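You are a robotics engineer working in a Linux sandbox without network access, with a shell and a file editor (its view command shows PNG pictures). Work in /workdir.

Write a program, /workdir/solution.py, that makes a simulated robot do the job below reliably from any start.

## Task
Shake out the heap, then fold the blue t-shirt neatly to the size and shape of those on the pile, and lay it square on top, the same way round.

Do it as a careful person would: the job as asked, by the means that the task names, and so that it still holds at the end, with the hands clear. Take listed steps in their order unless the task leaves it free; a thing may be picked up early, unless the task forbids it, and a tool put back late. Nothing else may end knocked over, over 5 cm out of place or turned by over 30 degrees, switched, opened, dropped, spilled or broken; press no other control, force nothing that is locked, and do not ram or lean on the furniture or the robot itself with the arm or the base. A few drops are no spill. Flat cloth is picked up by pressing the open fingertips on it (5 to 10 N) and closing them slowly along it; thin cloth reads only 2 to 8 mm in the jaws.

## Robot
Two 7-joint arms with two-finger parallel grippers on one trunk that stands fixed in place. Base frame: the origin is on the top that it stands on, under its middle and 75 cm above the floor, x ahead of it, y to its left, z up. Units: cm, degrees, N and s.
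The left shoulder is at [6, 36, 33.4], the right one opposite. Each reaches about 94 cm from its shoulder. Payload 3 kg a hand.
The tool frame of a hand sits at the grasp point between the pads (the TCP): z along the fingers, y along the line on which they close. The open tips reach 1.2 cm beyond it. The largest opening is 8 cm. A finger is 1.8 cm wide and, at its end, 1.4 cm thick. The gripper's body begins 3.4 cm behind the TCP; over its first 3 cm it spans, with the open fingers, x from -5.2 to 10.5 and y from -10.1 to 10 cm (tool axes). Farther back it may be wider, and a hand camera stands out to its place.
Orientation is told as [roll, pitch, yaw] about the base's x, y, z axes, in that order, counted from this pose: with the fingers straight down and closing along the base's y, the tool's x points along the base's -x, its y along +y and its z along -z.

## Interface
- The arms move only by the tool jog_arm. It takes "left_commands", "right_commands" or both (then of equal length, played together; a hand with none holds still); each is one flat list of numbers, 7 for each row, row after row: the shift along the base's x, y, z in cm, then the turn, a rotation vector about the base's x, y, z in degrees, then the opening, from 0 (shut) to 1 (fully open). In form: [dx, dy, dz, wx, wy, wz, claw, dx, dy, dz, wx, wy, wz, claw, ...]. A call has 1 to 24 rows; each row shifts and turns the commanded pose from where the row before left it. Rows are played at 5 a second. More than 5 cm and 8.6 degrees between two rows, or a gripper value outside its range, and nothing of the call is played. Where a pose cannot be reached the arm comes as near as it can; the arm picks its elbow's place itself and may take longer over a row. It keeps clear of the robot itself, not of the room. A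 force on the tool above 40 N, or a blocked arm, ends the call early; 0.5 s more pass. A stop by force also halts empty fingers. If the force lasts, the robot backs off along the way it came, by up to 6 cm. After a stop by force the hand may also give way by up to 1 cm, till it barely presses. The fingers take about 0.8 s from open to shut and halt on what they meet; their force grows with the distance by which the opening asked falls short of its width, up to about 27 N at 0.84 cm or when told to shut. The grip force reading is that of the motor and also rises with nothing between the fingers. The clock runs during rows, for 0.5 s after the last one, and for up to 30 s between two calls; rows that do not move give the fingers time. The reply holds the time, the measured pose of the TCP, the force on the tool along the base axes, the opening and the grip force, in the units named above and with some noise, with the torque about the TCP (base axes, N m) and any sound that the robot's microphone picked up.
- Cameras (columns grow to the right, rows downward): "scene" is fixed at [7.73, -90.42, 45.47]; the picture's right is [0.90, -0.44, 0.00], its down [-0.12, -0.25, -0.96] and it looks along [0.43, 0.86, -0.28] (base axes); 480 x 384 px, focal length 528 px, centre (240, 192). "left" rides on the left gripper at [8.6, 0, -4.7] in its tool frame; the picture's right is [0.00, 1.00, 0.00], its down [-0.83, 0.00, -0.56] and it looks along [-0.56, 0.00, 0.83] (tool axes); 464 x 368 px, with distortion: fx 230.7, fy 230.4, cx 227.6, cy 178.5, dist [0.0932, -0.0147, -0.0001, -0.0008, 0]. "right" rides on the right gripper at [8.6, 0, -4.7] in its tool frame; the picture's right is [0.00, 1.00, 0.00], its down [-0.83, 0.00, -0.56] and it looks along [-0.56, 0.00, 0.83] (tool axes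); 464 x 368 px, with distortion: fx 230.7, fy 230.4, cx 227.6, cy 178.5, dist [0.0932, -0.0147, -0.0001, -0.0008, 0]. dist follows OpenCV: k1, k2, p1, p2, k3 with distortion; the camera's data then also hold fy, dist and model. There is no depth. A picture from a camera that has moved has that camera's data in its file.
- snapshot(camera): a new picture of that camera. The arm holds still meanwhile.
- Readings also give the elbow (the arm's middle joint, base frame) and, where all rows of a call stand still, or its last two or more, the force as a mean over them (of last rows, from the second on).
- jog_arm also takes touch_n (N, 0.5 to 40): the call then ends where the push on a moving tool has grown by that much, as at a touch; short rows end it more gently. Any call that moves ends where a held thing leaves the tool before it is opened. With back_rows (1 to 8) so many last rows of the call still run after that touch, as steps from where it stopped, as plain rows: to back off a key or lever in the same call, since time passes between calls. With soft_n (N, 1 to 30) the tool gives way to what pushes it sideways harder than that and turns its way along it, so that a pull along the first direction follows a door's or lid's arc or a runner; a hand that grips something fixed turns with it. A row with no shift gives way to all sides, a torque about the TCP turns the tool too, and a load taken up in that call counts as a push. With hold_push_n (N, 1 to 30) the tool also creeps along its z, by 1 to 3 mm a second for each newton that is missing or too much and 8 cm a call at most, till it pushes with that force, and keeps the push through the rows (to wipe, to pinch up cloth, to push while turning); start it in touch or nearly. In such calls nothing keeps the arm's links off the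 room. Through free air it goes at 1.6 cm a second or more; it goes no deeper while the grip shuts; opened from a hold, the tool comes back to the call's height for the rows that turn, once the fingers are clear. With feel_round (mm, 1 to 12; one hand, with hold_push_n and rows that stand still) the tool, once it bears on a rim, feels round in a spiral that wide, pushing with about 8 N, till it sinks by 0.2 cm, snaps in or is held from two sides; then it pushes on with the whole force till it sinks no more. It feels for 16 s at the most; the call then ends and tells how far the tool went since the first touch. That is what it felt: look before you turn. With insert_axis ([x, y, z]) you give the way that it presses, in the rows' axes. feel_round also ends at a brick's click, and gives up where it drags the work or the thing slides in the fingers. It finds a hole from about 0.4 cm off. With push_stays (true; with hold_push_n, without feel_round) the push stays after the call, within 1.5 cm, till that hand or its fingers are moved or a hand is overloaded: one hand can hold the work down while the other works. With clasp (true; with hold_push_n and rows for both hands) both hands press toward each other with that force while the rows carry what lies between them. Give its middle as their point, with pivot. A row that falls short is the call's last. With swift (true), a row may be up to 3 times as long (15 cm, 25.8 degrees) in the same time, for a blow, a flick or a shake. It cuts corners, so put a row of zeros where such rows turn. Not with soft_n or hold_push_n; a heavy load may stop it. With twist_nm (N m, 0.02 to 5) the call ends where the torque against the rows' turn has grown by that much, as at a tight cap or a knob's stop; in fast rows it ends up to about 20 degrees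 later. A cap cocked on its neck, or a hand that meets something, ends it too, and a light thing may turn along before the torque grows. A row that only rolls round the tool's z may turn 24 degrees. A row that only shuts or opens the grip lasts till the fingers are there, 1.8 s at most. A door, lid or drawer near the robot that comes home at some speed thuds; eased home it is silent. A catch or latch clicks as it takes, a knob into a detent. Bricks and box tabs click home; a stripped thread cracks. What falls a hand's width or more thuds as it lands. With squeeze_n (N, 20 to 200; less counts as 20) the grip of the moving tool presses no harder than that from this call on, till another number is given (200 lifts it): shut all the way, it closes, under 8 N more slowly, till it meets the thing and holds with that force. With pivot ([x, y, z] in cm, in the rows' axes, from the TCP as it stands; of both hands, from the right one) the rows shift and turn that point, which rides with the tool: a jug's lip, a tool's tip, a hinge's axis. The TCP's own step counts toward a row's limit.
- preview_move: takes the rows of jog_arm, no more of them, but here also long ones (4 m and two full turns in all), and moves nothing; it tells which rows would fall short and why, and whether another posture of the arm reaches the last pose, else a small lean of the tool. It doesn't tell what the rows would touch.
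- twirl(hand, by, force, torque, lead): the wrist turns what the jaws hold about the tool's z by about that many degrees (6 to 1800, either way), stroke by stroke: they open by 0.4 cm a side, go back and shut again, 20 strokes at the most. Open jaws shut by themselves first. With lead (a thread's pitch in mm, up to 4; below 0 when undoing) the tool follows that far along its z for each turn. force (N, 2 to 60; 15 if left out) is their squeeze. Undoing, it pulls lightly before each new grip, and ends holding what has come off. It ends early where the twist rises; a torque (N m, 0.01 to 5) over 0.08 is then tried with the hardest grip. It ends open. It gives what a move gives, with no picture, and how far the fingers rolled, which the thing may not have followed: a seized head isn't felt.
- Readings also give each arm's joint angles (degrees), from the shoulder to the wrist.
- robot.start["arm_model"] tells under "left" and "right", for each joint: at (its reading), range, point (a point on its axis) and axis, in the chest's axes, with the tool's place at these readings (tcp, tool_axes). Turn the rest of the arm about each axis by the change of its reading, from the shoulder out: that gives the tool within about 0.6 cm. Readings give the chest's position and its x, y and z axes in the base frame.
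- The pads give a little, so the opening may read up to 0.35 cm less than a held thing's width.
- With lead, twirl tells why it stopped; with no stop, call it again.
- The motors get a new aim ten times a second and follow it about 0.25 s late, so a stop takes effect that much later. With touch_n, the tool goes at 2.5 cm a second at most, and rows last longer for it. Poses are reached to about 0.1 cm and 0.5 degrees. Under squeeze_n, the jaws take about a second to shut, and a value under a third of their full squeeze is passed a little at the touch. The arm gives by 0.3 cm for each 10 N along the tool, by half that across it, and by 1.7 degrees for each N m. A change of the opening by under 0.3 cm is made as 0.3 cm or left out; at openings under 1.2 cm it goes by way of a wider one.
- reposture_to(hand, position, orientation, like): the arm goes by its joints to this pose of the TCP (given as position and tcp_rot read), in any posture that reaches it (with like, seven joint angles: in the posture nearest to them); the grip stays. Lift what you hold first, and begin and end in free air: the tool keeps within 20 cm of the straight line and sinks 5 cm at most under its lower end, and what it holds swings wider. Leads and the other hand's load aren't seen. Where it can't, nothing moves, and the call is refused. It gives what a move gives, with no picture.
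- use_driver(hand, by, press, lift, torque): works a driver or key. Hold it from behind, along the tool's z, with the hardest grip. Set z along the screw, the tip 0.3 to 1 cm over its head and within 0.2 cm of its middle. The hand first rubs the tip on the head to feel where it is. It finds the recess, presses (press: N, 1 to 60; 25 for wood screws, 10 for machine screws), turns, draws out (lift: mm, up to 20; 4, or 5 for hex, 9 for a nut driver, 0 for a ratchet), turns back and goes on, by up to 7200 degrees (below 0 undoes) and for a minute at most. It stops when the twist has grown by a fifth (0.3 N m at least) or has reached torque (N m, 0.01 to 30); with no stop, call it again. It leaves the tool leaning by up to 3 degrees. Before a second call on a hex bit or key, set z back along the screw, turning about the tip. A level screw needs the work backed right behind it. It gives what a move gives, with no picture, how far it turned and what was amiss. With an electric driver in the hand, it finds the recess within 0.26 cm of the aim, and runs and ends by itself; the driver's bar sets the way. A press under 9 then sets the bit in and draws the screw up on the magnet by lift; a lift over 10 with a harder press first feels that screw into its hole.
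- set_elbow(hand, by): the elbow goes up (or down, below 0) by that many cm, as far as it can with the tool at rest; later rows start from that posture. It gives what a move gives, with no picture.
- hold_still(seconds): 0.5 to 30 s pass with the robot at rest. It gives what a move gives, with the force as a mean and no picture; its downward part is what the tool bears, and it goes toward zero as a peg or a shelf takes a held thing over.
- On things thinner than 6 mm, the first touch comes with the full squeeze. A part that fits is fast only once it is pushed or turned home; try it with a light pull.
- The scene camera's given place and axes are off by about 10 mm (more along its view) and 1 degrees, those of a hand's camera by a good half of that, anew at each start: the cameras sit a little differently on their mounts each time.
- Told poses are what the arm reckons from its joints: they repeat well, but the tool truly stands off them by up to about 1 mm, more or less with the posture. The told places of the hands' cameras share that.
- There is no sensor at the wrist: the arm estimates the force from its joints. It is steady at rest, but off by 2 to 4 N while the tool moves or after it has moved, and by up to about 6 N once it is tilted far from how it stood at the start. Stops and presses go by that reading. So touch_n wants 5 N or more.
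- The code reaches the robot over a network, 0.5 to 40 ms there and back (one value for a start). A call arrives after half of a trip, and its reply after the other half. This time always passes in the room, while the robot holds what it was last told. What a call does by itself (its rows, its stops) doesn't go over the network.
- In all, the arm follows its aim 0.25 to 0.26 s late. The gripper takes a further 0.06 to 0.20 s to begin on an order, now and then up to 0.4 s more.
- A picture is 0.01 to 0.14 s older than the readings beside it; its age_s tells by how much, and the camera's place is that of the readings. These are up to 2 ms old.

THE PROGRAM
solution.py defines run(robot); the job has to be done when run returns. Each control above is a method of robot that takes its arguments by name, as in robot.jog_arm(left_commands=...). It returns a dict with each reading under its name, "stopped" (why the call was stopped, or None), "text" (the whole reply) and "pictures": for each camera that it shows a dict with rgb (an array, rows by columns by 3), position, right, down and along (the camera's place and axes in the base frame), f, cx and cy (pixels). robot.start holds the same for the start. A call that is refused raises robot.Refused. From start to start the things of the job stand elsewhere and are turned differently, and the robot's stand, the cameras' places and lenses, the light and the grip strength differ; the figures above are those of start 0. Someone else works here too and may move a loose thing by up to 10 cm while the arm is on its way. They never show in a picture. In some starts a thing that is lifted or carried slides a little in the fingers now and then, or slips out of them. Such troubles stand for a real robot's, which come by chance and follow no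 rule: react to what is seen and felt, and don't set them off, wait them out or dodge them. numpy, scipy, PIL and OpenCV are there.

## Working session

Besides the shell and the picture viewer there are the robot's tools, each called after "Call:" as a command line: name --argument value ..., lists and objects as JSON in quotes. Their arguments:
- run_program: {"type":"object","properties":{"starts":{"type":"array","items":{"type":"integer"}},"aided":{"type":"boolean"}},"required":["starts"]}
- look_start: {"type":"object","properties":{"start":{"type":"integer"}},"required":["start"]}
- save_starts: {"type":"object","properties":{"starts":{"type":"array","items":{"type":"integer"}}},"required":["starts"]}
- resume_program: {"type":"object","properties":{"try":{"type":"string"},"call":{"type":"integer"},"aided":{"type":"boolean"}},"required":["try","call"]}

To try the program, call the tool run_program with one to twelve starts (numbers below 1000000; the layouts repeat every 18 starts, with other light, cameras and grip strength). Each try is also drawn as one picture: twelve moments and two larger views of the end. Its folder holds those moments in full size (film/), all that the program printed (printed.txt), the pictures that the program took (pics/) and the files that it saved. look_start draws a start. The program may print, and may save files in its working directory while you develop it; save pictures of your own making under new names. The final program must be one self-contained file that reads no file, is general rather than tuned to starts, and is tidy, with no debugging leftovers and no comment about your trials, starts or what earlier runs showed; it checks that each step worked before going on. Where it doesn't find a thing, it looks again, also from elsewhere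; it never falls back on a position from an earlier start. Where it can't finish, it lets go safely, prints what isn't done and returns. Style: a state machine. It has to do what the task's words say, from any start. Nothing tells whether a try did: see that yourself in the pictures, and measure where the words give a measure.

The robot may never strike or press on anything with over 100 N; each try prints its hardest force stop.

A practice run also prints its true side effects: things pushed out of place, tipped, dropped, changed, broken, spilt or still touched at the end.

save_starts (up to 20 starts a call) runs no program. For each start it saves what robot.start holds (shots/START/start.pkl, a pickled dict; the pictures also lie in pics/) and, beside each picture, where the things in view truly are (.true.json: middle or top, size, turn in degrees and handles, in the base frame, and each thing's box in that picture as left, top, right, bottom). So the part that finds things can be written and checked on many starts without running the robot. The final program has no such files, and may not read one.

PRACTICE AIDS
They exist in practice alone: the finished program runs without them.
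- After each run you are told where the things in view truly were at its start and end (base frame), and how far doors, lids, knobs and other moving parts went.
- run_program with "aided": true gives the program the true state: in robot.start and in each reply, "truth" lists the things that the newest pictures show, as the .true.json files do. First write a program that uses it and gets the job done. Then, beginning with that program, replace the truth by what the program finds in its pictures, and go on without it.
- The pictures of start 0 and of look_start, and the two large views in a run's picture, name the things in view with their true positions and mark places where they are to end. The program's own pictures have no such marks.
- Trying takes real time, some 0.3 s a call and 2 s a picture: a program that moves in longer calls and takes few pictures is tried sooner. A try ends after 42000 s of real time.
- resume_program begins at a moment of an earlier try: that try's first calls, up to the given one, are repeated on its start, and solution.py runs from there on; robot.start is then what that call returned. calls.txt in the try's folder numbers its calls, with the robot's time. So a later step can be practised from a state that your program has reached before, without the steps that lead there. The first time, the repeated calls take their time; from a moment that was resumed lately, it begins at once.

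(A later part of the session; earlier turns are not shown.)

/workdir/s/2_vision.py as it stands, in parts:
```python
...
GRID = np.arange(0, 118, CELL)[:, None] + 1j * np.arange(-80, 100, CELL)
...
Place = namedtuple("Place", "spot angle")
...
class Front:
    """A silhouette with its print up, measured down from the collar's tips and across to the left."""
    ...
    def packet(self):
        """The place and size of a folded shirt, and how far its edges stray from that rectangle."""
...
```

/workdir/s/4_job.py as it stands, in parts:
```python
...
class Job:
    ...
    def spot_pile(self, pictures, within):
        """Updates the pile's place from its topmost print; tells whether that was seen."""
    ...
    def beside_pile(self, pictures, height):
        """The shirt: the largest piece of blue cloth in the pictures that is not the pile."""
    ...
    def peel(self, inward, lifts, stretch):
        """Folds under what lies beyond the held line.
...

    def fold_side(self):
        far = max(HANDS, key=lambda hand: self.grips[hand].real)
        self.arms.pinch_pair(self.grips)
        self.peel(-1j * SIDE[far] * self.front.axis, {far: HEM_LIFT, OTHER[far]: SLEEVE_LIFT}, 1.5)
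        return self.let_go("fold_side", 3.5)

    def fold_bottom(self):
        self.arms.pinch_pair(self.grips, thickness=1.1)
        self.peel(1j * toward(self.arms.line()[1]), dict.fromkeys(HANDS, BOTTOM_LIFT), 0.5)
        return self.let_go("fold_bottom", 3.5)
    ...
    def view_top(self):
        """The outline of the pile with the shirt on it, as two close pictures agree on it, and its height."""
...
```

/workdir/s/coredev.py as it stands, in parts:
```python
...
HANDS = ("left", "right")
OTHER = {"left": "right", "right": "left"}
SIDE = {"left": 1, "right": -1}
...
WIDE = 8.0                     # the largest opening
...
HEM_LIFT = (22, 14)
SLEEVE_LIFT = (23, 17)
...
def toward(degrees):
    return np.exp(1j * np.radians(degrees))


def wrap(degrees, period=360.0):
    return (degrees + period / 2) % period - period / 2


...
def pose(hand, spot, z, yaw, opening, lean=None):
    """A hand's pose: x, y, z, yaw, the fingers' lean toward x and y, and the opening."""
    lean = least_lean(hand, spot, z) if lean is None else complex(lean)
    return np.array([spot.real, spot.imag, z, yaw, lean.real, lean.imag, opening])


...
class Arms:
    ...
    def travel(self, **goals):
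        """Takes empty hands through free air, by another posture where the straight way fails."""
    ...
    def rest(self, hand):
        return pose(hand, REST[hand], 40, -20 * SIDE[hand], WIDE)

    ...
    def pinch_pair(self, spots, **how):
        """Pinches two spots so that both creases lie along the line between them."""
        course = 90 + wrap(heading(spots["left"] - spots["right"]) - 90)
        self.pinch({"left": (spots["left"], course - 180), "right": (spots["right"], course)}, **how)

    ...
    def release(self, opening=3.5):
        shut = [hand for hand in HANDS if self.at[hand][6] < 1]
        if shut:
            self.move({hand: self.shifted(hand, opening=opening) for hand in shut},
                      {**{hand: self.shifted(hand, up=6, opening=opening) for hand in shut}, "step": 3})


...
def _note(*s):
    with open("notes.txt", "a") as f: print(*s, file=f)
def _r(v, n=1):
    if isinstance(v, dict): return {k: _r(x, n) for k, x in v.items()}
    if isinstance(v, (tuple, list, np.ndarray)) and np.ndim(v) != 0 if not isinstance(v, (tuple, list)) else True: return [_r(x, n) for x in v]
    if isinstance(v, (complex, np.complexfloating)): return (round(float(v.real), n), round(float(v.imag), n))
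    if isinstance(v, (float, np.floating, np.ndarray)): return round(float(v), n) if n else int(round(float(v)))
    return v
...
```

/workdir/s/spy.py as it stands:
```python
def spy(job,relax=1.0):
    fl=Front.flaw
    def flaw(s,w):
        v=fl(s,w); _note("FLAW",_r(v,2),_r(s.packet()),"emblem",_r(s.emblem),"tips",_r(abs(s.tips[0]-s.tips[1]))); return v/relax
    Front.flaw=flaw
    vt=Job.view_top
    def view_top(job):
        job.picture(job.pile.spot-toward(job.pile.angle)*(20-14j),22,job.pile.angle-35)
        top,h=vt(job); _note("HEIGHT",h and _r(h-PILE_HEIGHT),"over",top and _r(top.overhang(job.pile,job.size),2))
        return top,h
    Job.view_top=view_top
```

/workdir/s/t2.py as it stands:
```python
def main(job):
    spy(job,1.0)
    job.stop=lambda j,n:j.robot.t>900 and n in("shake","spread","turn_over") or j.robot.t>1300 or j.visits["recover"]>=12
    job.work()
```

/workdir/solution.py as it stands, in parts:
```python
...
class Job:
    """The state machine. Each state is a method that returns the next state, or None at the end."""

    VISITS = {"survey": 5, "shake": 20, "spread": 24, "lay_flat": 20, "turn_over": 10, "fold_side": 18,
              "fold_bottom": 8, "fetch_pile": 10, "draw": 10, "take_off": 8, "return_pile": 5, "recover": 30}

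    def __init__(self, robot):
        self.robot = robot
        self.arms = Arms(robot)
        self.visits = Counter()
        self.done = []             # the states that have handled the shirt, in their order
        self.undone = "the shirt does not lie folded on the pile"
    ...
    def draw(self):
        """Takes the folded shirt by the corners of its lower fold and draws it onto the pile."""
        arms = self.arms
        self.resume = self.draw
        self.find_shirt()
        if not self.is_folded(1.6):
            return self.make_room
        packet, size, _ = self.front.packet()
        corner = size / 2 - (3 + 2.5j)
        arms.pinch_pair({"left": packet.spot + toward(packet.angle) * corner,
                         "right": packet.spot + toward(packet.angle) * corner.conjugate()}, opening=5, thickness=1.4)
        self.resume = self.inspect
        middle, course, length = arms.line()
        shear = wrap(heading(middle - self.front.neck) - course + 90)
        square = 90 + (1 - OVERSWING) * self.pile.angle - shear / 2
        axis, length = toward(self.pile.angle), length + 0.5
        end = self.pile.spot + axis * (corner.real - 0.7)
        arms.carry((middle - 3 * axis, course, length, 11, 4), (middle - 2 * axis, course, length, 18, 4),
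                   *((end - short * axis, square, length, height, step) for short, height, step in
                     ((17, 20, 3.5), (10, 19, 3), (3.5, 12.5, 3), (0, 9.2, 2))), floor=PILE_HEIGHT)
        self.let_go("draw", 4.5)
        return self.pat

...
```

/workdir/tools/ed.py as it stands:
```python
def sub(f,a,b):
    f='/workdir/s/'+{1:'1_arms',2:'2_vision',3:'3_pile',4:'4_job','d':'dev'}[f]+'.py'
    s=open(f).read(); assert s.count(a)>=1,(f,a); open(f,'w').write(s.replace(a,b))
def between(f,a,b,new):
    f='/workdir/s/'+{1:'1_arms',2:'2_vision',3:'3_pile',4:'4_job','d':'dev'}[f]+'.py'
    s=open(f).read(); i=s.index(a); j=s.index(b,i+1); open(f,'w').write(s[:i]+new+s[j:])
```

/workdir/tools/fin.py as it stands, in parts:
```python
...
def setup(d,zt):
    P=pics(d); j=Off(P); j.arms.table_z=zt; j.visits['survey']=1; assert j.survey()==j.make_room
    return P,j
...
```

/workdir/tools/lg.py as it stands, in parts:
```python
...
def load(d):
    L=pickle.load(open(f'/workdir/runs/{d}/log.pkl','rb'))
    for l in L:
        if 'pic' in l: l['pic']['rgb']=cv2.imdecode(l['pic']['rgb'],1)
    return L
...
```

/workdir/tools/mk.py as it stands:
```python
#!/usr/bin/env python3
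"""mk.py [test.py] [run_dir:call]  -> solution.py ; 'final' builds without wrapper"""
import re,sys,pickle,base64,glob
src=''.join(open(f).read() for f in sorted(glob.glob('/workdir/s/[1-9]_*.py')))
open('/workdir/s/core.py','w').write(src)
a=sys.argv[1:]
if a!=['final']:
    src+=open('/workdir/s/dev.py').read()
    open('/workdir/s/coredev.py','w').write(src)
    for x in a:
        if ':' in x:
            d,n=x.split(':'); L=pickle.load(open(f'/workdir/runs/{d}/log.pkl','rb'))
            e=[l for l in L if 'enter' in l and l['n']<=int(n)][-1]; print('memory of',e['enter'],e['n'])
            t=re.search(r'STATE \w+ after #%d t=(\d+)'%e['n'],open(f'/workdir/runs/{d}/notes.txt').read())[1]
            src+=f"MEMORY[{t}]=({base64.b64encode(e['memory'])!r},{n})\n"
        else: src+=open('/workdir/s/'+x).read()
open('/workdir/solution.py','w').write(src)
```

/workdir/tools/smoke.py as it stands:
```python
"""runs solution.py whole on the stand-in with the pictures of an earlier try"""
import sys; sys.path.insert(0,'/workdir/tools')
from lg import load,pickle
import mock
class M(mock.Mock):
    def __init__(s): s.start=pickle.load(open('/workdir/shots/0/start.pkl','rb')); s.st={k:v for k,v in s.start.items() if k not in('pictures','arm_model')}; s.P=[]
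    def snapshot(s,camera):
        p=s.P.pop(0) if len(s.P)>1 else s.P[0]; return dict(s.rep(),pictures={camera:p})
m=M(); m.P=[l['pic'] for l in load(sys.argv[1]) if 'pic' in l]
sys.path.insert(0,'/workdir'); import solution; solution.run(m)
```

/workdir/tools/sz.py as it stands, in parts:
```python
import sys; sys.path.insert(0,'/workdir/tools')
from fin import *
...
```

```bash
cd /workdir; cat > /tmp/e2.py <<'E'
import sys; sys.path.insert(0,'/workdir/tools')
from ed import *
sub(4,'''    def fold_side(self):
        far = max(HANDS, key=lambda hand: self.grips[hand].real)
        self.arms.pinch_pair(self.grips)
        self.peel(-1j * SIDE[far] * self.front.axis, {far: HEM_LIFT, OTHER[far]: SLEEVE_LIFT}, 1.5)
''','''    def fold_side(self):
        """Folds one side under. The nearer hand comes in from the front, which keeps its elbow off the trunk."""
        arms = self.arms
        near, far = sorted(HANDS, key=lambda hand: self.grips[hand].real)
        arms.travel(**{near: pose(near, complex(50, 5 * SIDE[near]), 25, 0, WIDE),
                       far: pose(far, self.grips[far], 25, -90 * SIDE[far], WIDE)})
        arms.pinch_pair(self.grips)
        self.peel(-1j * SIDE[far] * self.front.axis, {far: HEM_LIFT, near: SLEEVE_LIFT}, 1.5)
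''')
E
python3 /tmp/e2.py
grep -h "STATE fold_side" runs/03[6-9]*/notes.txt | sed 's/.*grips=//; s/pile.*//' | sort | awk 'NR%3==0' | head -40; grep -h -A12 "STATE fold_side" runs/039_start169/notes.txt | cut -c1-260 | head -30; for s in 192 196 199 200; do cat runs/041_start$s/printed.txt; done
```

```text
{'left': (77.5, 11.4), 'right': (19.1, 14.2)} 
{'left': (78.1, 11.7), 'right': (20.0, 13.0)} 
{'left': (78.5, 12.6), 'right': (20.1, 9.7)} 
{'left': (78.7, 11.1), 'right': (19.1, 12.7)} 
{'left': (79.1, 12.2), 'right': (21.2, 17.0)} 
{'right': (77.6, -10.5), 'left': (20.7, -12.0)} 
{'right': (78.2, -11.1), 'left': (18.6, -10.1)} 
{'right': (78.4, -11.4), 'left': (19.4, -10.8)} 
{'right': (79.1, -10.5), 'left': (19.6, -12.6)} 
STATE fold_side after #140 t=258 grips={'right': (79.1, -11.8), 'left': (19.9, -13.4)} pile=[(61.9, 59.1), -3.8]
  #141 jog n=8S dt=3.5 t=262 re=2 l[19.9,-13.3,11.8][0,0,2] F=[1,0,0] o=4.00 q=[47,17,26,135,-15,30,87] r[79.0,-11.8,11.8][0,0,178] F=[2,0,-1] o=3.98 q=[-3,62,37,63,-35,66,-146]
  #142 jog n=6 dt=1.8 t=264 re=8 l[19.9,-13.4,1.9][0,0,2] F=[-2,0,0] o=4.00 q=[56,32,15,131,-24,20,93] r[79.2,-11.9,1.8][0,0,178] F=[2,0,0] o=3.98 q=[0,72,33,58,-37,59,-146]
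  #143 jog n=8H dt=7.5 t=271 re=117 l[19.9,-13.5,1.3][0,0,2] F=[0,0,7] o=0.50 q=[56,32,15,131,-24,19,93] r[79.3,-11.9,1.3][0,0,178] F=[2,-1,7] o=0.45 q=[0,73,33,57,-37,59,-146]
  #144 jog n=17S dt=3.9 t=275 re=73 l[19.1,-13.4,1.8][0,0,2] F=[2,1,2] o=0.48 q=[55,32,16,131,-25,20,95] r[80.0,-11.9,1.6][-1,2,178] F=[0,1,4] o=0.29 q=[1,72,31,57,-35,57,-147]
  #145 jog n=3 dt=2.5 t=277 re=37 l[19.1,-13.3,7.7][0,0,1] F=[1,0,-1] o=3.47 q=[51,23,22,134,-19,26,90] r[79.9,-11.9,7.4][-1,2,178] F=[2,-1,-1] o=3.47 q=[-1,66,32,61,-34,60,-147]
STATE assess after #145 t=277 grips= pile=[(61.9, 59.1), -3.8]
  #146 jog n=9S dt=2.5 t=280 re=3 l[39.0,2.9,59.0][0,24,0] F=[2,1,0] o=8.00 q=[26,0,11,78,16,119,43] r[39.0,-44.9,40.0][0,0,20] F=[2,-1,-1] o=7.98 q=[-41,-43,20,145,14,76,-49]
  #148 snap shirt [[[80.8,-2.9,-0.1],[80.0,21.7,0.2],[29.7,26.5,-0.1],[25.3,-8.5,-0.1]],[14.6,-0.9,-0.1],0.73,2.5]
  #149 jog n=2S dt=2.0 t=282 re=1 l[47.1,3.0,58.0][0,-3,0] F=[-1,0,0] o=8.00 q=[27,-4,12,87,-1,94,39] r[39.0,-45.0,40.0][0,0,20] F=[2,-1,-1] o=7.98 q=[-41,-43,20,145,14,76,-49]
  #151 snap shirt [[[80.8,-2.9,-0.1],[80.0,21.7,0.2],[29.7,26.5,-0.1],[25.3,-8.5,-0.1]],[14.6,-0.9,-0.1],0.73,2.5]
FLAW 15.08 [[(48.2, 5.0), -1.9], (69.1, 37.6), 6.6] emblem (21.8, -0.1) tips 14.6
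STATE fold_side after #151 t=282 grips={'left': (78.7, 11.1), 'right': (19.1, 12.7)} pile=[(61.9, 59.1), -3.8]
  #152 jog n=9S dt=4.7 t=287 re=3 l[78.6,11.1,11.8][0,-1,-179] F=[0,-1,0] o=4.00 q=[9,57,15,64,-14,62,-154] r[19.1,12.7,11.8][0,0,-2] F=[0,0,-2] o=3.97 q=[-35,-38,112,133,54,45,40]
  #153 reposture_to REFUSED it found no way there; nothing moved
  #154 jog n=6 dt=1.8 t=288 re=8 l[78.8,11.1,1.9][0,0,-179] F=[0,1,0] o=4.00 q=[10,67,14,60,-16,55,-154] r[19.1,12.7,1.8][0,0,-1] F=[0,-1,-1] o=3.97 q=[-57,-41,139,129,57,31,37]
  #155 jog n=8H dt=3.9 t=292 re=54 l[78.9,11.0,1.3][0,0,-179] F=[-2,1,6] o=0.29 q=[11,68,14,60,-16,54,-154] r[19.2,12.8,1.3][0,0,-2] F=[2,-2,7] o=0.34 q=[-58,-42,140,129,58,30,37]
  #156 jog n=17S dt=4.3 t=297 re=69 l[79.5,11.0,1.6][1,1,-179] F=[0,-1,4] o=0.29 q=[10,69,15,56,-17,55,-154] r[18.4,12.8,1.6][0,0,-1] F=[1,-1,1] o=0.32 q=[-57,-41,139,129,57,31,38]
  #157 jog n=3 dt=1.6 t=298 re=23 l[79.4,11.0,7.5][0,1,-179] F=[0,0,-1] o=3.47 q=[9,62,16,61,-16,58,-154] r[18.3,12.7,7.6][0,0,-1] F=[1,0,-1] o=3.52 q=[-50,-33,130,133,48,35,44]
STATE assess after #157 t=298 grips= pile=[(61.9, 59.1), -3.8]
  #158 jog n=11S dt=3.2 t=301 re=3 l[39.0,3.1,59.1][0,23,0] F=[-1,0,0] o=7.98 q=[25,0,13,78,16,119,43] r[39.0,-44.9,39.9][1,0,20] F=[1,0,0] o=8.00 q=[-13,-40,-2,145,-1,75,-34]
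  #160 snap shirt [[[81.4,-3.8,-0.1],[79.9,2.1,-0.1],[28.0,6.9,-0.1],[25.8,-8.1,-0.1]],[15.0,-0.2,0.5],0.51,2.6]
  #161 jog n=2S dt=2.1 t=304 re=1 l[47.0,3.0,58.0][0,-3,0] F=[-2,-2,-1] o=7.98 q=[25,-5,14,88,-1,94,39] r[39.0,-45.0,40.0][-1,0,20] F=[0,0,0] o=8.00 q=[-13,-40,-2,145,-2,74,-34]
  #163 snap shirt [[[81.4,-3.8,-0.1],[79.9,2.1,-0.1],[28.0,6.9,-0.1],[25.8,-8.1,-0.1]],[15.0,-0.2,0.5],0.51,2.6]
FLAW 14.85 [[(48.5, -0.3), -0.2], (69.4, 26.6), 0.9] emblem (22.0, -0.0) tips 14.4
The step 'shake' went wrong (stopped in row 4 (right hand): the held thing left the tool; the commanded pose is now the measured one); looking again.
The step 'fold_side' went wrong (stopped in row 17 (right hand): the arm was blocked (arm near the robot's body); the commanded pose is now the measured one); looking again.
The step 'shake' went wrong (stopped in row 13 (right hand): the held thing left the tool; the commanded pose is now the measured one); looking again.
The step 'spread' went wrong (the right hand holds no cloth); looking again.
The step 'fold_side' went wrong (stopped in row 17 (right hand): the arm was blocked (arm near the robot's body); the commanded pose is now the measured one); looking again.
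The step 'spread' went wrong (the right hand holds no cloth); looking again.
The step 'fold_side' went wrong (stopped in row 17 (right hand): the arm was blocked (arm near the robot's body); the commanded pose is now the measured one); looking again.
The step 'fold_side' went wrong (stopped in row 17 (right hand): the arm was blocked (arm near the robot's body); the commanded pose is now the measured one); looking again.
```

```bash
cd /workdir; python3 - <<'E'
import json,glob
for s in range(18):
    fs=glob.glob(f'shots/{s}/pics/*scene*.true.json')+glob.glob(f'shots/{s}/*scene*.true.json')
    if not fs: continue
    T=json.load(open(fs[0])); T=T if isinstance(T,list) else T.get('things',T)
    print(s,[(t['name'][:6],t.get('centre') or t.get('middle')) for t in T if t['name'].startswith(('blue','folded'))][:3])
E
cat > s/t5.py <<'E'
def main(job):
    arms=job.arms; arms.check_hold=lambda hands:None
    k=int(abs(job.robot.start["left_position"][0]*100+job.robot.start["right_position"][1]*100))
    spots=[18.5+9j,18.5+17j,20+13j,21.5+17j,19+15j,21+10j]
    for i in range(3):
        near=spots[(k+i)%6]
        arms.travel(left=pose("left",47+3j,58,0,WIDE,4),right=arms.rest("right"))
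        job.grips={"left":78.5+11.5j,"right":near} if i!=1 or k%2 else {"right":78.5-11.5j,"left":near.conjugate()}
        job.front=namedtuple("F","axis")(1+0j)
        _note("TEST",_r(job.grips))
        try: job.fold_side()
        except Trouble as e: _note("TROUBLE",e); arms.release(4)
E
python3 tools/mk.py t5.py
```

```text
0 [('blue t', [44.9, -18.4, 3.4])]
1 [('blue t', [49.2, -16.3, 4.1])]
2 [('blue t', [69.5, -29.2, 3.5])]
3 [('blue t', [53.1, -15.0, 3.7])]
4 [('blue t', [50.7, -16.8, 5.1])]
5 [('blue t', [49.3, -17.3, 5.2])]
6 [('blue t', [41.2, -31.9, 4.4])]
7 [('blue t', [49.0, -18.4, 4.4])]
8 [('blue t', [44.4, -24.8, 4.9])]
9 [('blue t', [36.6, -38.3, 4.2])]
10 [('blue t', [46.4, -23.6, 5.3])]
11 [('blue t', [36.4, -35.2, 5.1]), ('folded', [77.2, 23.0, 2.6])]
12 [('blue t', [41.3, -27.6, 3.9])]
13 [('blue t', [50.8, -18.2, 3.4])]
14 [('blue t', [51.2, -16.8, 5.2])]
15 [('blue t', [43.8, -24.6, 3.8])]
16 [('blue t', [48.9, -17.1, 4.4])]
17 [('blue t', [51.0, -20.7, 5.1])]
```

```bash
cd /workdir; cat > s/t5.py <<'E'
def main(job):
    arms=job.arms; arms.check_hold=lambda hands:None; arms.table_z=-0.3
    jog=arms.jog
    def dry(tracks,**o):
        o.pop("hold_push_n",None); return jog(tracks,**o)
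    arms.jog=dry
    k=int(abs(job.robot.start["left_position"][0]*100+job.robot.start["right_position"][1]*100))
    spots=[18.5+9j,18.5+17j,20+13j,21.5+17j,19+15j,21+10j]
    for i in range(4):
        near=spots[(k+i)%6]
        arms.travel(left=pose("left",47+3j,58,0,WIDE,4),right=arms.rest("right"))
        job.grips={"left":78.5+11.5j,"right":near} if i!=1 else {"right":78.5-11.5j,"left":near.conjugate()}
        job.front=namedtuple("F","axis")(1+0j)
        _note("TEST",_r(job.grips))
        try: job.fold_side()
        except Trouble as e: _note("TROUBLE",e); arms.release(4)
E
python3 tools/mk.py t5.py; grep -h "STATE make_room" -m1 runs/03[6-9]*/notes.txt | head -0; for f in runs/03[4-9]*/notes.txt; do s=${f##*start}; s=${s%%/*}; echo $((s%18)) $s $(grep -m1 "STATE make_room" $f | sed 's/.*pile=//'); done | sort -n | awk '!a[$1]++'
```

```text
0 144 [(56.4, 55.9), -4.9]
1 163 [(53.6, 66.1), 6.0]
2 164 [(59.7, 33.5), 52.0]
3 165 [(52.3, 53.3), 12.5]
4 166 [(56.5, 53.7), 24.9]
5 149
6 168 [(72.4, 30.6), -26.5]
7 151 [(61.9, 59.1), -3.5]
8 152 [(67.9, 44.7), -1.3]
9 171 [(80.0, 25.9), -29.2]
10 154
12 174 [(82.8, 37.3), -4.4]
13 157 [(67.8, 62.9), -3.4]
14 176 [(63.5, 56.3), 12.2]
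16 178 [(51.4, 58.1), -4.0]
```

Call:
run_program --starts '[0,1,3,7]' --aided true

```text
start 0: the program ran to its end; ended at 66 s after 28 calls; force stops 0; side effects: none; picture: runs/042_start0/film.png
truly, at the start (base frame, cm): blue t-shirt middle [44.9, -18.4, 3.4], its own corners (two of the hem, then the upper outer ends) [[35.6, -20.3, -0.5], [45.7, -16.4, -0.8], [38.4, -31.9, 0.2], [37.3, -13.3, -0.9]], the middle of its top edge [56.2, -20.3, -0.5], 12% lying open
truly, at the end (base frame, cm): blue t-shirt middle [44.9, -18.4, 3.4], its own corners (two of the hem, then the upper outer ends) [[35.6, -20.3, -0.5], [45.7, -16.4, -0.8], [38.4, -31.9, 0.2], [37.3, -13.3, -0.9]], the middle of its top edge [56.2, -20.3, -0.5], 12% lying open
t=66 fold_side fold_side fold_side fold_side

start 1: the program ran to its end; ended at 69 s after 28 calls; force stops 0; side effects: none; picture: runs/042_start1/film.png
truly, at the start (base frame, cm): blue t-shirt middle [49.2, -16.3, 4.1], its own corners (two of the hem, then the upper outer ends) [[58.2, -13.4, 0.2], [48.6, -18.4, -0.1], [54.1, -2.2, 0.9], [57.3, -20.6, -0.2]], the middle of its top edge [37.8, -15.7, 0.2], 12% lying open
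truly, at the end (base frame, cm): blue t-shirt middle [49.2, -16.3, 4.1], its own corners (two of the hem, then the upper outer ends) [[58.2, -13.4, 0.2], [48.6, -18.4, -0.1], [54.1, -2.2, 0.9], [57.3, -20.6, -0.2]], the middle of its top edge [37.8, -15.7, 0.2], 12% lying open
t=70 fold_side fold_side fold_side fold_side

start 3: the program ran to its end; ended at 71 s after 28 calls; force stops 0; side effects: none; picture: runs/042_start3/film.png
truly, at the start (base frame, cm): blue t-shirt middle [53.1, -15.0, 3.7], its own corners (two of the hem, then the upper outer ends) [[62.0, -11.9, -0.2], [52.5, -17.1, -0.5], [57.7, -0.8, 0.5], [61.3, -19.1, -0.6]], the middle of its top edge [41.7, -14.6, -0.2], 12% lying open
truly, at the end (base frame, cm): blue t-shirt middle [53.1, -15.0, 3.7], its own corners (two of the hem, then the upper outer ends) [[62.0, -11.9, -0.2], [52.5, -17.1, -0.5], [57.7, -0.8, 0.5], [61.3, -19.1, -0.6]], the middle of its top edge [41.7, -14.6, -0.2], 12% lying open
t=71 fold_side fold_side fold_side fold_side

start 7: the program ran to its end; ended at 68 s after 28 calls; force stops 0; side effects: none; picture: runs/042_start7/film.png
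truly, at the start (base frame, cm): blue t-shirt middle [49.0, -18.4, 4.4], its own corners (two of the hem, then the upper outer ends) [[57.6, -21.6, -0.8], [54.9, -20.0, -0.8], [57.3, -12.8, 1.6], [56.3, -13.6, -0.8]], the middle of its top edge [45.9, -17.7, 7.8], 10% lying open
truly, at the end (base frame, cm): blue t-shirt middle [49.0, -18.4, 4.4], its own corners (two of the hem, then the upper outer ends) [[57.6, -21.6, -0.8], [54.9, -20.0, -0.8], [57.3, -12.8, 1.6], [56.3, -13.6, -0.8]], the middle of its top edge [45.9, -17.7, 7.8], 10% lying open
t=68 fold_side fold_side fold_side fold_side
```

```bash
cd /workdir; for s in 0 1 3 7; do grep -v "^END" runs/042_start$s/notes.txt | sed -E 's/F=\[[^]]*\] o=[0-9.]+ //g; s/ re=[0-9]+//; s/ t=[0-9]+//' | grep -E "TEST|TROUBLE|REFUSED|rep|STOP|SHORT|n=17|n=18" | cut -c1-220; done
```

```text
TEST {'left': (78.5, 11.5), 'right': (21.0, 10.0)}
  #6 jog n=17S dt=4.5 l[79.3,11.5,2.3][0,0,-179] q=[9,68,16,58,-18,56,-153] r[20.2,10.0,2.2][0,0,2] q=[40,31,27,136,-41,20,101]
TEST {'right': (78.5, -11.5), 'left': (18.5, -9.0)}
  #13 jog n=17S dt=3.9 l[17.9,-9.0,2.3][0,0,-2] q=[53,27,17,140,-29,16,94] r[79.3,-11.6,2.4][0,0,178] q=[11,67,12,58,-14,56,-154]
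TEST {'left': (78.5, 11.5), 'right': (18.5, 17.0)}
  #20 jog n=17S dt=3.9 l[79.3,11.4,2.3][0,0,-179] q=[6,69,22,58,-24,57,-151] r[17.7,17.1,2.3][0,0,-6] q=[49,36,25,124,-34,26,107]
TEST {'left': (78.5, 11.5), 'right': (20.0, 13.0)}
  #27 jog n=17S dt=3.9 l[79.2,11.6,2.3][0,0,-178] q=[4,70,25,58,-28,58,-149] r[19.3,13.0,2.3][0,0,-2] q=[56,30,16,132,-24,20,94]
TEST {'left': (78.5, 11.5), 'right': (21.5, 17.0)}
  #6 jog n=17 dt=4.0 l[79.2,11.5,2.4][0,0,-179] q=[10,67,14,59,-16,56,-154] r[20.6,17.1,2.4][0,0,-6] q=[44,38,28,123,-38,28,106]
TEST {'right': (78.5, -11.5), 'left': (19.0, -15.0)}
  #13 jog n=17S dt=4.7 l[18.2,-15.1,2.3][0,0,3] q=[59,32,14,129,-21,21,95] r[79.2,-11.5,2.2][0,0,179] q=[13,67,9,59,-10,55,-156]
TEST {'left': (78.5, 11.5), 'right': (21.0, 10.0)}
  #20 jog n=17S dt=4.0 l[79.2,11.5,2.3][0,0,-178] q=[9,68,16,58,-19,56,-152] r[20.2,10.0,2.3][0,0,2] q=[43,30,24,136,-37,20,98]
TEST {'left': (78.5, 11.5), 'right': (18.5, 9.0)}
  #27 jog n=17S dt=3.9 l[79.3,11.5,2.2][0,0,-178] q=[6,69,21,58,-24,56,-150] r[17.8,9.0,2.2][0,0,3] q=[50,28,20,140,-33,17,97]
TEST {'left': (78.5, 11.5), 'right': (21.0, 10.0)}
  #6 jog n=17S dt=3.9 l[79.3,11.5,2.3][0,0,-179] q=[6,69,21,58,-23,56,-151] r[20.4,10.0,2.3][0,0,2] q=[47,29,21,137,-32,18,94]
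TEST {'right': (78.5, -11.5), 'left': (18.5, -9.0)}
  #13 jog n=17S dt=3.9 l[17.7,-8.9,2.3][0,0,-2] q=[52,27,18,140,-31,16,96] r[79.3,-11.5,2.4][0,0,178] q=[15,67,6,58,-7,55,-156]
TEST {'left': (78.5, 11.5), 'right': (18.5, 17.0)}
  #20 jog n=17S dt=3.9 l[79.3,11.4,2.3][0,0,-178] q=[5,69,23,58,-26,57,-150] r[17.7,17.1,2.2][0,0,-5] q=[49,37,26,124,-35,27,107]
TEST {'left': (78.5, 11.5), 'right': (20.0, 13.0)}
  #27 jog n=17S dt=3.9 l[79.2,11.4,2.3][0,0,-179] q=[3,70,28,58,-32,58,-148] r[19.1,13.0,2.2][0,0,-1] q=[54,31,18,132,-26,20,95]
TEST {'left': (78.5, 11.5), 'right': (21.5, 17.0)}
  #6 jog n=17 dt=4.0 l[79.2,11.5,2.4][0,0,-178] q=[10,68,15,58,-17,56,-153] r[20.8,17.0,2.2][0,0,-5] q=[43,38,28,122,-38,28,106]
TEST {'right': (78.5, -11.5), 'left': (19.0, -15.0)}
  #13 jog n=17S dt=3.9 l[18.3,-15.1,2.3][0,0,4] q=[57,32,16,129,-23,22,96] r[79.3,-11.3,2.2][0,0,178] q=[14,67,9,58,-10,55,-156]
TEST {'left': (78.5, 11.5), 'right': (21.0, 10.0)}
  #20 jog n=17S dt=4.1 l[79.2,11.4,2.3][0,0,-178] q=[8,68,18,58,-20,56,-152] r[20.3,9.9,2.2][0,0,1] q=[44,30,23,136,-36,20,97]
TEST {'left': (78.5, 11.5), 'right': (18.5, 9.0)}
  #27 jog n=17S dt=4.1 l[79.2,11.6,2.4][0,0,-178] q=[6,68,22,59,-24,56,-150] r[17.6,9.0,2.2][0,0,2] q=[53,27,17,140,-29,16,95]
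```

```bash
cd /workdir; cat > tools/over.py <<'E'
"""over.py RUN start:zt,... : overhang of the laid shirt over the pile's edges (pile place from before the draw)"""
import sys; sys.path.insert(0,'/workdir/tools')
from fin import *
R=[]
for run,lst in zip(sys.argv[1::2],sys.argv[2::2]):
  for a in lst.split(','):
    st,zt=a.split(':'); zt=float(zt); P,j=setup(f'{run}_start{st}',zt)
    tops=[k for k,p in enumerate(P) if abs(p['position'][2]-50.8)<2.5 and p['right'][0]>0.8]
    if not tops: continue
    k=tops[-2] if len(tops)>1 else tops[0]
    j.pile=Place(74+0j,0); j.spot_pile(P[k-3:k-1],12); berth=j.pile
    s=j.beside_pile(P[k-3:k-1],1.5); f=Front(s.mask,s.print); pk=f.packet()
    j.P=P[k-1:k+1]; top,h=j.view_top()
    loc=(GRID[top.mask]-berth.spot)/toward(berth.angle); neck=(top.neck-berth.spot)/toward(berth.angle); em=(top.print.spot-berth.spot)/toward(berth.angle)
    mid=loc[np.abs(loc.imag)<4]
    r=[-18.6-loc.real.min(),loc.real.max()-18.6,mid.real.max()-18.6,loc.imag.max()-14.3,-14.3-loc.imag.min(),em.real-(21.7-18.6),em.imag,wrap(top.print.angle-berth.angle),pk[1].real,pk[1].imag]
    R.append(r); print(run,st,'near %5.1f far %5.1f farmid %5.1f left %5.1f right %5.1f | emblem %5.1f %5.1f turn %5.1f | packet %.1f %.1f'%tuple(r))
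print('mean',rr(np.mean(R,0),2)); print('sd',rr(np.std(R,0),2))
E
cd /tmp; timeout 560 python3 /workdir/tools/over.py 040 $(cat z40) 041 $(cat z41)
```

```text
040 180 near   0.4 far   0.5 farmid   0.3 left   0.6 right   0.7 | emblem  -0.7   0.3 turn   0.3 | packet 36.7 28.2
040 181 near  -0.5 far   1.7 farmid   0.8 left   0.4 right   0.6 | emblem   0.7   0.1 turn   4.5 | packet 37.0 27.8
040 182 near  -1.3 far   1.6 farmid   1.3 left   1.0 right   0.1 | emblem  -0.2   0.5 turn  -4.6 | packet 36.4 27.4
040 183 near  -0.5 far   0.1 farmid   0.1 left   1.2 right   1.0 | emblem   0.5   0.8 turn  -4.5 | packet 36.7 27.1
040 184 near   0.3 far   0.5 farmid   0.5 left   0.3 right   0.2 | emblem  -0.3  -0.0 turn  -0.8 | packet 37.0 27.6
040 185 near  -0.4 far   0.4 farmid   0.1 left   0.9 right   0.0 | emblem   0.5  -0.4 turn   0.5 | packet 36.4 27.9
040 188 near  -0.1 far   1.5 farmid   0.4 left   0.6 right   0.5 | emblem   0.2   0.6 turn  -4.9 | packet 37.0 28.0
040 190 near  -0.6 far   0.6 farmid   0.6 left   0.8 right   0.1 | emblem   0.8   0.2 turn   0.4 | packet 36.4 28.3
040 191 near  -0.3 far   1.5 farmid   0.7 left   1.3 right  -0.7 | emblem  -0.1   0.6 turn  -2.0 | packet 37.0 27.0
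040 193 near   0.7 far   0.4 farmid   0.2 left   0.8 right   0.6 | emblem  -0.2   1.0 turn  -6.0 | packet 37.6 28.4
040 195 near  -0.3 far   1.1 farmid   1.1 left   1.5 right   0.1 | emblem  -0.6   0.3 turn  -2.7 | packet 37.3 27.8
040 197 near  -0.8 far   1.3 farmid   1.2 left   0.1 right   0.8 | emblem   0.3   0.3 turn  -0.0 | packet 36.7 27.3
041 186 near   0.1 far   0.6 farmid   0.5 left   1.0 right  -0.1 | emblem  -0.2   0.3 turn  -0.8 | packet 37.0 27.9
041 187 near  -0.7 far   0.3 farmid  -0.1 left   0.8 right  -0.8 | emblem   0.2   0.6 turn  -4.2 | packet 36.4 27.2
041 189 near  -0.6 far   1.2 farmid   1.1 left  -0.0 right   0.1 | emblem  -0.3   0.6 turn   0.2 | packet 36.4 27.6
041 192 near   1.1 far   0.6 farmid  -0.5 left   0.4 right   1.1 | emblem  -0.9   1.0 turn   3.8 | packet 37.6 27.7
041 194 near  -0.5 far  -0.6 farmid  -0.6 left   0.9 right  -0.7 | emblem   0.3  -0.1 turn  -0.5 | packet 36.4 27.2
041 196 near   0.0 far   0.4 farmid   0.2 left   1.4 right   0.9 | emblem  -0.2   0.8 turn   0.5 | packet 36.4 29.1
041 198 near  -0.8 far   1.0 farmid   0.6 left  -0.6 right   0.5 | emblem   0.4  -0.6 turn   3.0 | packet 36.1 26.5
041 199 near  -0.3 far   0.8 farmid   0.8 left   0.1 right  -0.1 | emblem   0.1   0.0 turn  -2.6 | packet 36.7 27.5
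041 200 near   1.4 far   0.2 farmid  -0.1 left  -0.3 right   0.4 | emblem  -1.1   0.7 turn  -1.0 | packet 37.0 27.6
041 209 near  -0.0 far   1.1 farmid   1.1 left   1.0 right   0.6 | emblem   0.0   0.6 turn  -0.8 | packet 37.6 28.2
041 215 near   0.0 far   1.3 farmid   1.0 left   0.8 right   0.7 | emblem  -0.9   0.5 turn  -5.5 | packet 36.7 28.2
mean [-0.16, 0.79, 0.48, 0.64, 0.29, -0.08, 0.38, -1.21, 36.85, 27.73]
sd [0.62, 0.55, 0.52, 0.54, 0.52, 0.5, 0.4, 2.81, 0.42, 0.54]
```

```bash
cd /workdir; cat > /tmp/e3.py <<'E'
import sys; sys.path.insert(0,'/workdir/tools')
from ed import *
sub(4,"(corner.real - 0.7)","(corner.real - 1)")
sub(4,'"shake": 20, "spread": 24, "lay_flat": 20, "turn_over": 10, "fold_side": 18','"shake": 24, "spread": 32, "lay_flat": 24, "turn_over": 12, "fold_side": 20')
E
python3 /tmp/e3.py; python3 tools/mk.py spy.py t2.py; cd /tmp; timeout 500 python3 /workdir/tools/smoke.py 034_start157 2>&1 | tail -15; python3 /workdir/tools/why.py 041 201:-0.6,187:-0.4 | head -30; cd /workdir; python3 tools/mk.py final; python3 -m pyflakes solution.py 2>&1 | head; awk 'length>120' solution.py
```

```text
t=267 loosen shake spread spread lay_flat fold_side fold_side fold_bottom draw
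201 182 strip len 67.3 w [24.6, 22.1, 19.6] stray [0.6, 0.5] neck (15.3, 1.0) fold_bottom
201 331 strip len 67.6 w [24.2, 22.1, 20.1] stray [0.5, 0.5] neck (14.7, -2.2) fold_bottom
201 483 strip len 67.6 w [24.3, 22.4, 20.6] stray [0.5, 0.6] neck (15.9, -2.4) fold_bottom
201 669 strip len 67.0 w [24.7, 23.5, 22.3] stray [0.3, 0.4] neck (15.4, -0.8) fold_bottom
201 767 strip len 64.6 w [25.0, 21.8, 19.1] stray [0.6, 1.5] neck (14.7, -2.0) fold_bottom
201 966 strip len 66.7 w [24.7, 23.4, 22.2] stray [0.5, 0.4] neck (15.2, -0.1) fold_bottom
187 136 strip len 67.9 w [25.8, 23.6, 21.4] stray [0.5, 0.4] neck (13.8, 0.5) fold_bottom
187 435 strip len 64.6 w [26.6, 23.3, 20.4] stray [0.6, 0.8] neck (15.9, -0.1) fold_bottom
187 748 strip len 67.0 w [26.7, 24.9, 23.3] stray [0.8, 0.6] neck (13.8, -0.6) fold_bottom
187 759    packet [[(34.2, -0.9), 1.4], (36.4, 27.1), 0.9] ledge 0.9 flaw 0.72
python3.13: No module named pyflakes
```

Call:
run_program --starts '[216,217,218,219,220,221,222,223,224,225,226,227]'

```text
start 216: the program ran to its end; ended at 2268 s after 1173 calls; force stops 0; side effects: none; picture: runs/043_start216/film.png
truly, at the start (base frame, cm): blue t-shirt middle [44.9, -18.4, 3.7], its own corners (two of the hem, then the upper outer ends) [[35.6, -20.3, -0.2], [45.7, -16.4, -0.5], [38.4, -31.9, 0.5], [37.3, -13.3, -0.6]], the middle of its top edge [56.2, -20.3, -0.2], 12% lying open
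truly, at the end (base frame, cm): blue t-shirt middle [58.9, 56.2, 4.5], its own corners (two of the hem, then the upper outer ends) [[47.2, 53.7, 4.2], [46.9, 60.5, 4.1], [50.9, 58.8, 4.1], [51.5, 51.0, 4.1]], the middle of its top edge [39.9, 57.6, 3.4], 30% lying open; folded blue t-shirt middle [58.3, 56.0, 2.3], turned 86.0 degrees
The step 'shake' went wrong (stopped in row 14 (right hand): the held thing left the tool; the commanded pose is now the measured one); looking again.
The step 'shake' went wrong (stopped in row 8 (right hand): the held thing left the tool; the commanded pose is now the measured one); looking again.
The step 'shake' went wrong (stopped in row 11 (right hand): the held thing left the tool; the commanded pose is now the measured one); looking again.
The step 'turn_over' went wrong (stopped in row 1 (right hand): the held thing left the tool; the commanded pose is now the measured one); looking again.
The step 'shake' went wrong (stopped in row 8 (right hand): the held thing left the tool; the commanded pose is now the measured one); looking again.
The step 'lay_flat' went wrong (stopped in row 4 (left hand): the held thing left the tool; the commanded pose is now the measured one); looking again.

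start 217: the program ran to its end; ended at 529 s after 305 calls; force stops 0; side effects: none; picture: runs/043_start217/film.png
truly, at the start (base frame, cm): blue t-shirt middle [49.2, -16.3, 4.2], its own corners (two of the hem, then the upper outer ends) [[58.2, -13.4, 0.3], [48.6, -18.4, 0.0], [54.1, -2.2, 1.0], [57.3, -20.6, -0.1]], the middle of its top edge [37.8, -15.7, 0.3], 12% lying open
truly, at the end (base frame, cm): blue t-shirt middle [54.5, 66.6, 4.9], its own corners (two of the hem, then the upper outer ends) [[40.7, 63.7, 4.4], [41.1, 66.9, 4.8], [44.4, 73.7, 5.0], [48.2, 63.7, 4.6]], the middle of its top edge [37.3, 63.8, 3.9], 27% lying open; folded blue t-shirt middle [54.5, 66.1, 2.7], turned 97.0 degrees
The step 'lay_flat' went wrong (the right hand holds no cloth); looking again.

start 218: the program ran to its end; ended at 675 s after 391 calls; force stops 0; side effects: none; picture: runs/043_start218/film.png
truly, at the start (base frame, cm): blue t-shirt middle [69.5, -29.2, 3.9], its own corners (two of the hem, then the upper outer ends) [[61.9, -34.7, 0.0], [69.5, -27.0, -0.3], [69.1, -44.1, 0.7], [60.5, -27.6, -0.4]], the middle of its top edge [80.6, -26.3, 0.0], 12% lying open; folded blue t-shirt middle [59.7, 33.6, 2.5], turned 141.0 degrees; folded blue t-shirt middle [58.8, 34.3, 0.4], turned 139.0 degrees
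truly, at the end (base frame, cm): blue t-shirt middle [60.6, 34.8, 4.6], its own corners (two of the hem, then the upper outer ends) [[57.6, 23.7, 4.4], [51.7, 26.8, 4.4], [49.9, 31.8, 4.9], [59.2, 22.6, 4.7]], the middle of its top edge [48.9, 19.6, 3.6], 30% lying open

start 219: the program ran to its end; ended at 483 s after 290 calls; force stops 0; side effects: none; picture: runs/043_start219/film.png
truly, at the start (base frame, cm): blue t-shirt middle [53.1, -15.0, 4.0], its own corners (two of the hem, then the upper outer ends) [[62.0, -11.9, 0.1], [52.5, -17.1, -0.2], [57.7, -0.8, 0.8], [61.3, -19.1, -0.3]], the middle of its top edge [41.7, -14.6, 0.1], 12% lying open
truly, at the end (base frame, cm): blue t-shirt middle [54.2, 52.6, 4.9], its own corners (two of the hem, then the upper outer ends) [[43.6, 44.9, 4.4], [44.0, 53.8, 3.9], [43.7, 55.7, 4.7], [47.7, 44.7, 4.5]], the middle of its top edge [35.6, 48.8, 3.7], 30% lying open; folded blue t-shirt middle [53.0, 53.2, 2.6], turned 100.0 degrees; folded blue t-shirt middle [52.2, 54.1, 0.5], turned 98.0 degrees
The step 'spread' went wrong (the right hand holds no cloth); looking again.

start 220: the program ran to its end; ended at 441 s after 272 calls; force stops 0; side effects: none; picture: runs/043_start220/film.png
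truly, at the start (base frame, cm): blue t-shirt middle [50.7, -16.8, 4.4], its own corners (two of the hem, then the upper outer ends) [[59.6, -19.4, -0.8], [56.8, -18.0, -0.8], [58.7, -10.6, 1.6], [57.8, -11.5, -0.9]], the middle of its top edge [47.7, -16.3, 7.8], 10% lying open
truly, at the end (base frame, cm): blue t-shirt middle [58.0, 54.7, 4.3], its own corners (two of the hem, then the upper outer ends) [[49.9, 42.2, 3.4], [47.4, 54.2, 3.9], [48.7, 58.0, 4.1], [51.0, 52.1, 4.3]], the middle of its top edge [41.6, 46.4, 3.2], 30% lying open; folded blue t-shirt middle [58.1, 53.7, 2.0], turned 115.0 degrees

start 221: the program ran to its end; ended at 430 s after 259 calls; force stops 0; side effects: none; picture: runs/043_start221/film.png
truly, at the start (base frame, cm): blue t-shirt middle [49.3, -17.3, 5.0], its own corners (two of the hem, then the upper outer ends) [[58.1, -20.0, -0.2], [55.3, -18.6, -0.2], [57.4, -11.2, 2.2], [56.4, -12.1, -0.3]], the middle of its top edge [46.3, -16.7, 8.3], 10% lying open
truly, at the end (base frame, cm): blue t-shirt middle [65.6, 60.7, 4.9], its own corners (two of the hem, then the upper outer ends) [[52.5, 54.0, 3.7], [54.2, 62.7, 4.3], [58.1, 69.2, 5.8], [58.5, 63.0, 5.0]], the middle of its top edge [47.8, 59.2, 3.7], 30% lying open

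start 222: the program ran to its end; ended at 447 s after 276 calls; force stops 0; side effects: none; picture: runs/043_start222/film.png
truly, at the start (base frame, cm): blue t-shirt middle [41.2, -31.9, 5.3], its own corners (two of the hem, then the upper outer ends) [[48.5, -37.5, 0.1], [46.4, -35.2, 0.1], [50.9, -29.0, 2.5], [49.7, -29.5, 0.0]], the middle of its top edge [38.5, -30.3, 8.6], 10% lying open
truly, at the end (base frame, cm): blue t-shirt middle [75.0, 28.3, 5.2], its own corners (two of the hem, then the upper outer ends) [[64.7, 28.7, 5.0], [68.4, 38.6, 4.7], [66.8, 35.9, 4.5], [64.8, 26.1, 4.5]], the middle of its top edge [57.0, 36.7, 2.3], 31% lying open
The step 'spread' went wrong (the right hand holds no cloth); looking again.
The step 'fold_bottom' went wrong (the right hand holds no cloth); looking again.

start 223: the program ran to its end; ended at 590 s after 350 calls; force stops 1, the hardest at 60 N; side effects: none; picture: runs/043_start223/film.png
truly, at the start (base frame, cm): blue t-shirt middle [49.0, -18.4, 5.3], its own corners (two of the hem, then the upper outer ends) [[57.6, -21.6, 0.1], [54.9, -20.0, 0.1], [57.3, -12.8, 2.5], [56.3, -13.6, 0.0]], the middle of its top edge [45.9, -17.7, 8.6], 10% lying open
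truly, at the end (base frame, cm): blue t-shirt middle [64.7, 58.4, 5.0], its own corners (two of the hem, then the upper outer ends) [[52.8, 56.7, 4.7], [53.2, 64.6, 4.7], [58.5, 57.8, 4.5], [58.0, 50.8, 5.2]], the middle of its top edge [46.2, 59.2, 4.0], 30% lying open
The step 'shake' went wrong (stopped in row 13 (right hand): the held thing left the tool; the commanded pose is now the measured one); looking again.
The step 'shake' went wrong (stopped in row 3 (right hand): the held thing left the tool; the commanded pose is now the measured one); looking again.
The step 'shake' went wrong (stopped in row 14 (right hand): the held thing left the tool; the commanded pose is now the measured one); looking again.

start 224: the program ran to its end; ended at 848 s after 454 calls; force stops 0; side effects: none; picture: runs/043_start224/film.png
truly, at the start (base frame, cm): blue t-shirt middle [44.4, -24.8, 4.5], its own corners (two of the hem, then the upper outer ends) [[52.6, -28.8, -0.7], [50.1, -26.9, -0.7], [53.2, -19.9, 1.7], [52.1, -20.7, -0.7]], the middle of its top edge [41.4, -23.8, 7.9], 10% lying open
truly, at the end (base frame, cm): blue t-shirt middle [70.1, 44.5, 4.3], its own corners (two of the hem, then the upper outer ends) [[65.5, 37.5, 4.4], [59.3, 48.8, 4.4], [63.4, 51.0, 5.3], [59.6, 36.8, 4.6]], the middle of its top edge [52.2, 46.2, 3.2], 29% lying open
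The step 'shake' went wrong (the left hand holds no cloth); looking again.

start 225: the program ran to its end; ended at 443 s after 272 calls; force stops 0; side effects: none; picture: runs/043_start225/film.png
truly, at the start (base frame, cm): blue t-shirt middle [36.6, -38.3, 3.5], its own corners (two of the hem, then the upper outer ends) [[45.9, -39.9, -0.4], [35.1, -39.9, -0.7], [47.6, -28.2, 0.3], [41.8, -45.9, -0.8]], the middle of its top edge [26.8, -32.4, -0.4], 12% lying open
truly, at the end (base frame, cm): blue t-shirt middle [82.0, 23.2, 4.2], its own corners (two of the hem, then the upper outer ends) [[71.2, 26.1, 3.4], [73.7, 31.3, 3.8], [75.1, 28.1, 4.2], [71.5, 21.0, 4.7]], the middle of its top edge [66.2, 33.5, 3.2], 31% lying open

start 226: the program ran to its end; ended at 1367 s after 745 calls; force stops 0; side effects: none; picture: runs/043_start226/film.png
truly, at the start (base frame, cm): blue t-shirt middle [46.4, -23.6, 4.9], its own corners (two of the hem, then the upper outer ends) [[54.8, -27.4, -0.3], [52.2, -25.6, -0.3], [55.1, -18.6, 2.1], [54.0, -19.3, -0.4]], the middle of its top edge [43.4, -22.7, 8.3], 10% lying open
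truly, at the end (base frame, cm): blue t-shirt middle [70.4, 49.9, 4.8], its own corners (two of the hem, then the upper outer ends) [[58.4, 49.4, 3.8], [59.6, 55.1, 4.8], [64.9, 59.8, 4.6], [61.0, 48.0, 4.6]], the middle of its top edge [51.4, 53.8, 3.6], 29% lying open
The step 'lay_flat' went wrong (stopped in row 1 (right hand): the held thing left the tool; the commanded pose is now the measured one); looking again.
The step 'spread' went wrong (the right hand holds no cloth); looking again.
The step 'take_off' went wrong (the right hand holds no cloth); looking again.
The step 'spread' went wrong (the right hand holds no cloth); looking again.

start 227: the program ran to its end; ended at 432 s after 263 calls; force stops 0; side effects: none; picture: runs/043_start227/film.png
truly, at the start (base frame, cm): blue t-shirt middle [36.4, -35.2, 4.5], its own corners (two of the hem, then the upper outer ends) [[43.4, -41.2, -0.7], [41.4, -38.8, -0.7], [46.2, -32.8, 1.7], [45.0, -33.3, -0.8]], the middle of its top edge [33.8, -33.5, 7.9], 10% lying open
truly, at the end (base frame, cm): blue t-shirt middle [77.7, 21.3, 4.4], its own corners (two of the hem, then the upper outer ends) [[65.8, 15.5, 4.0], [67.7, 25.6, 3.3], [68.3, 30.9, 3.9], [70.0, 15.5, 4.5]], the middle of its top edge [58.9, 20.9, 3.2], 30% lying open
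The step 'spread' went wrong (the right hand holds no cloth); looking again.
```

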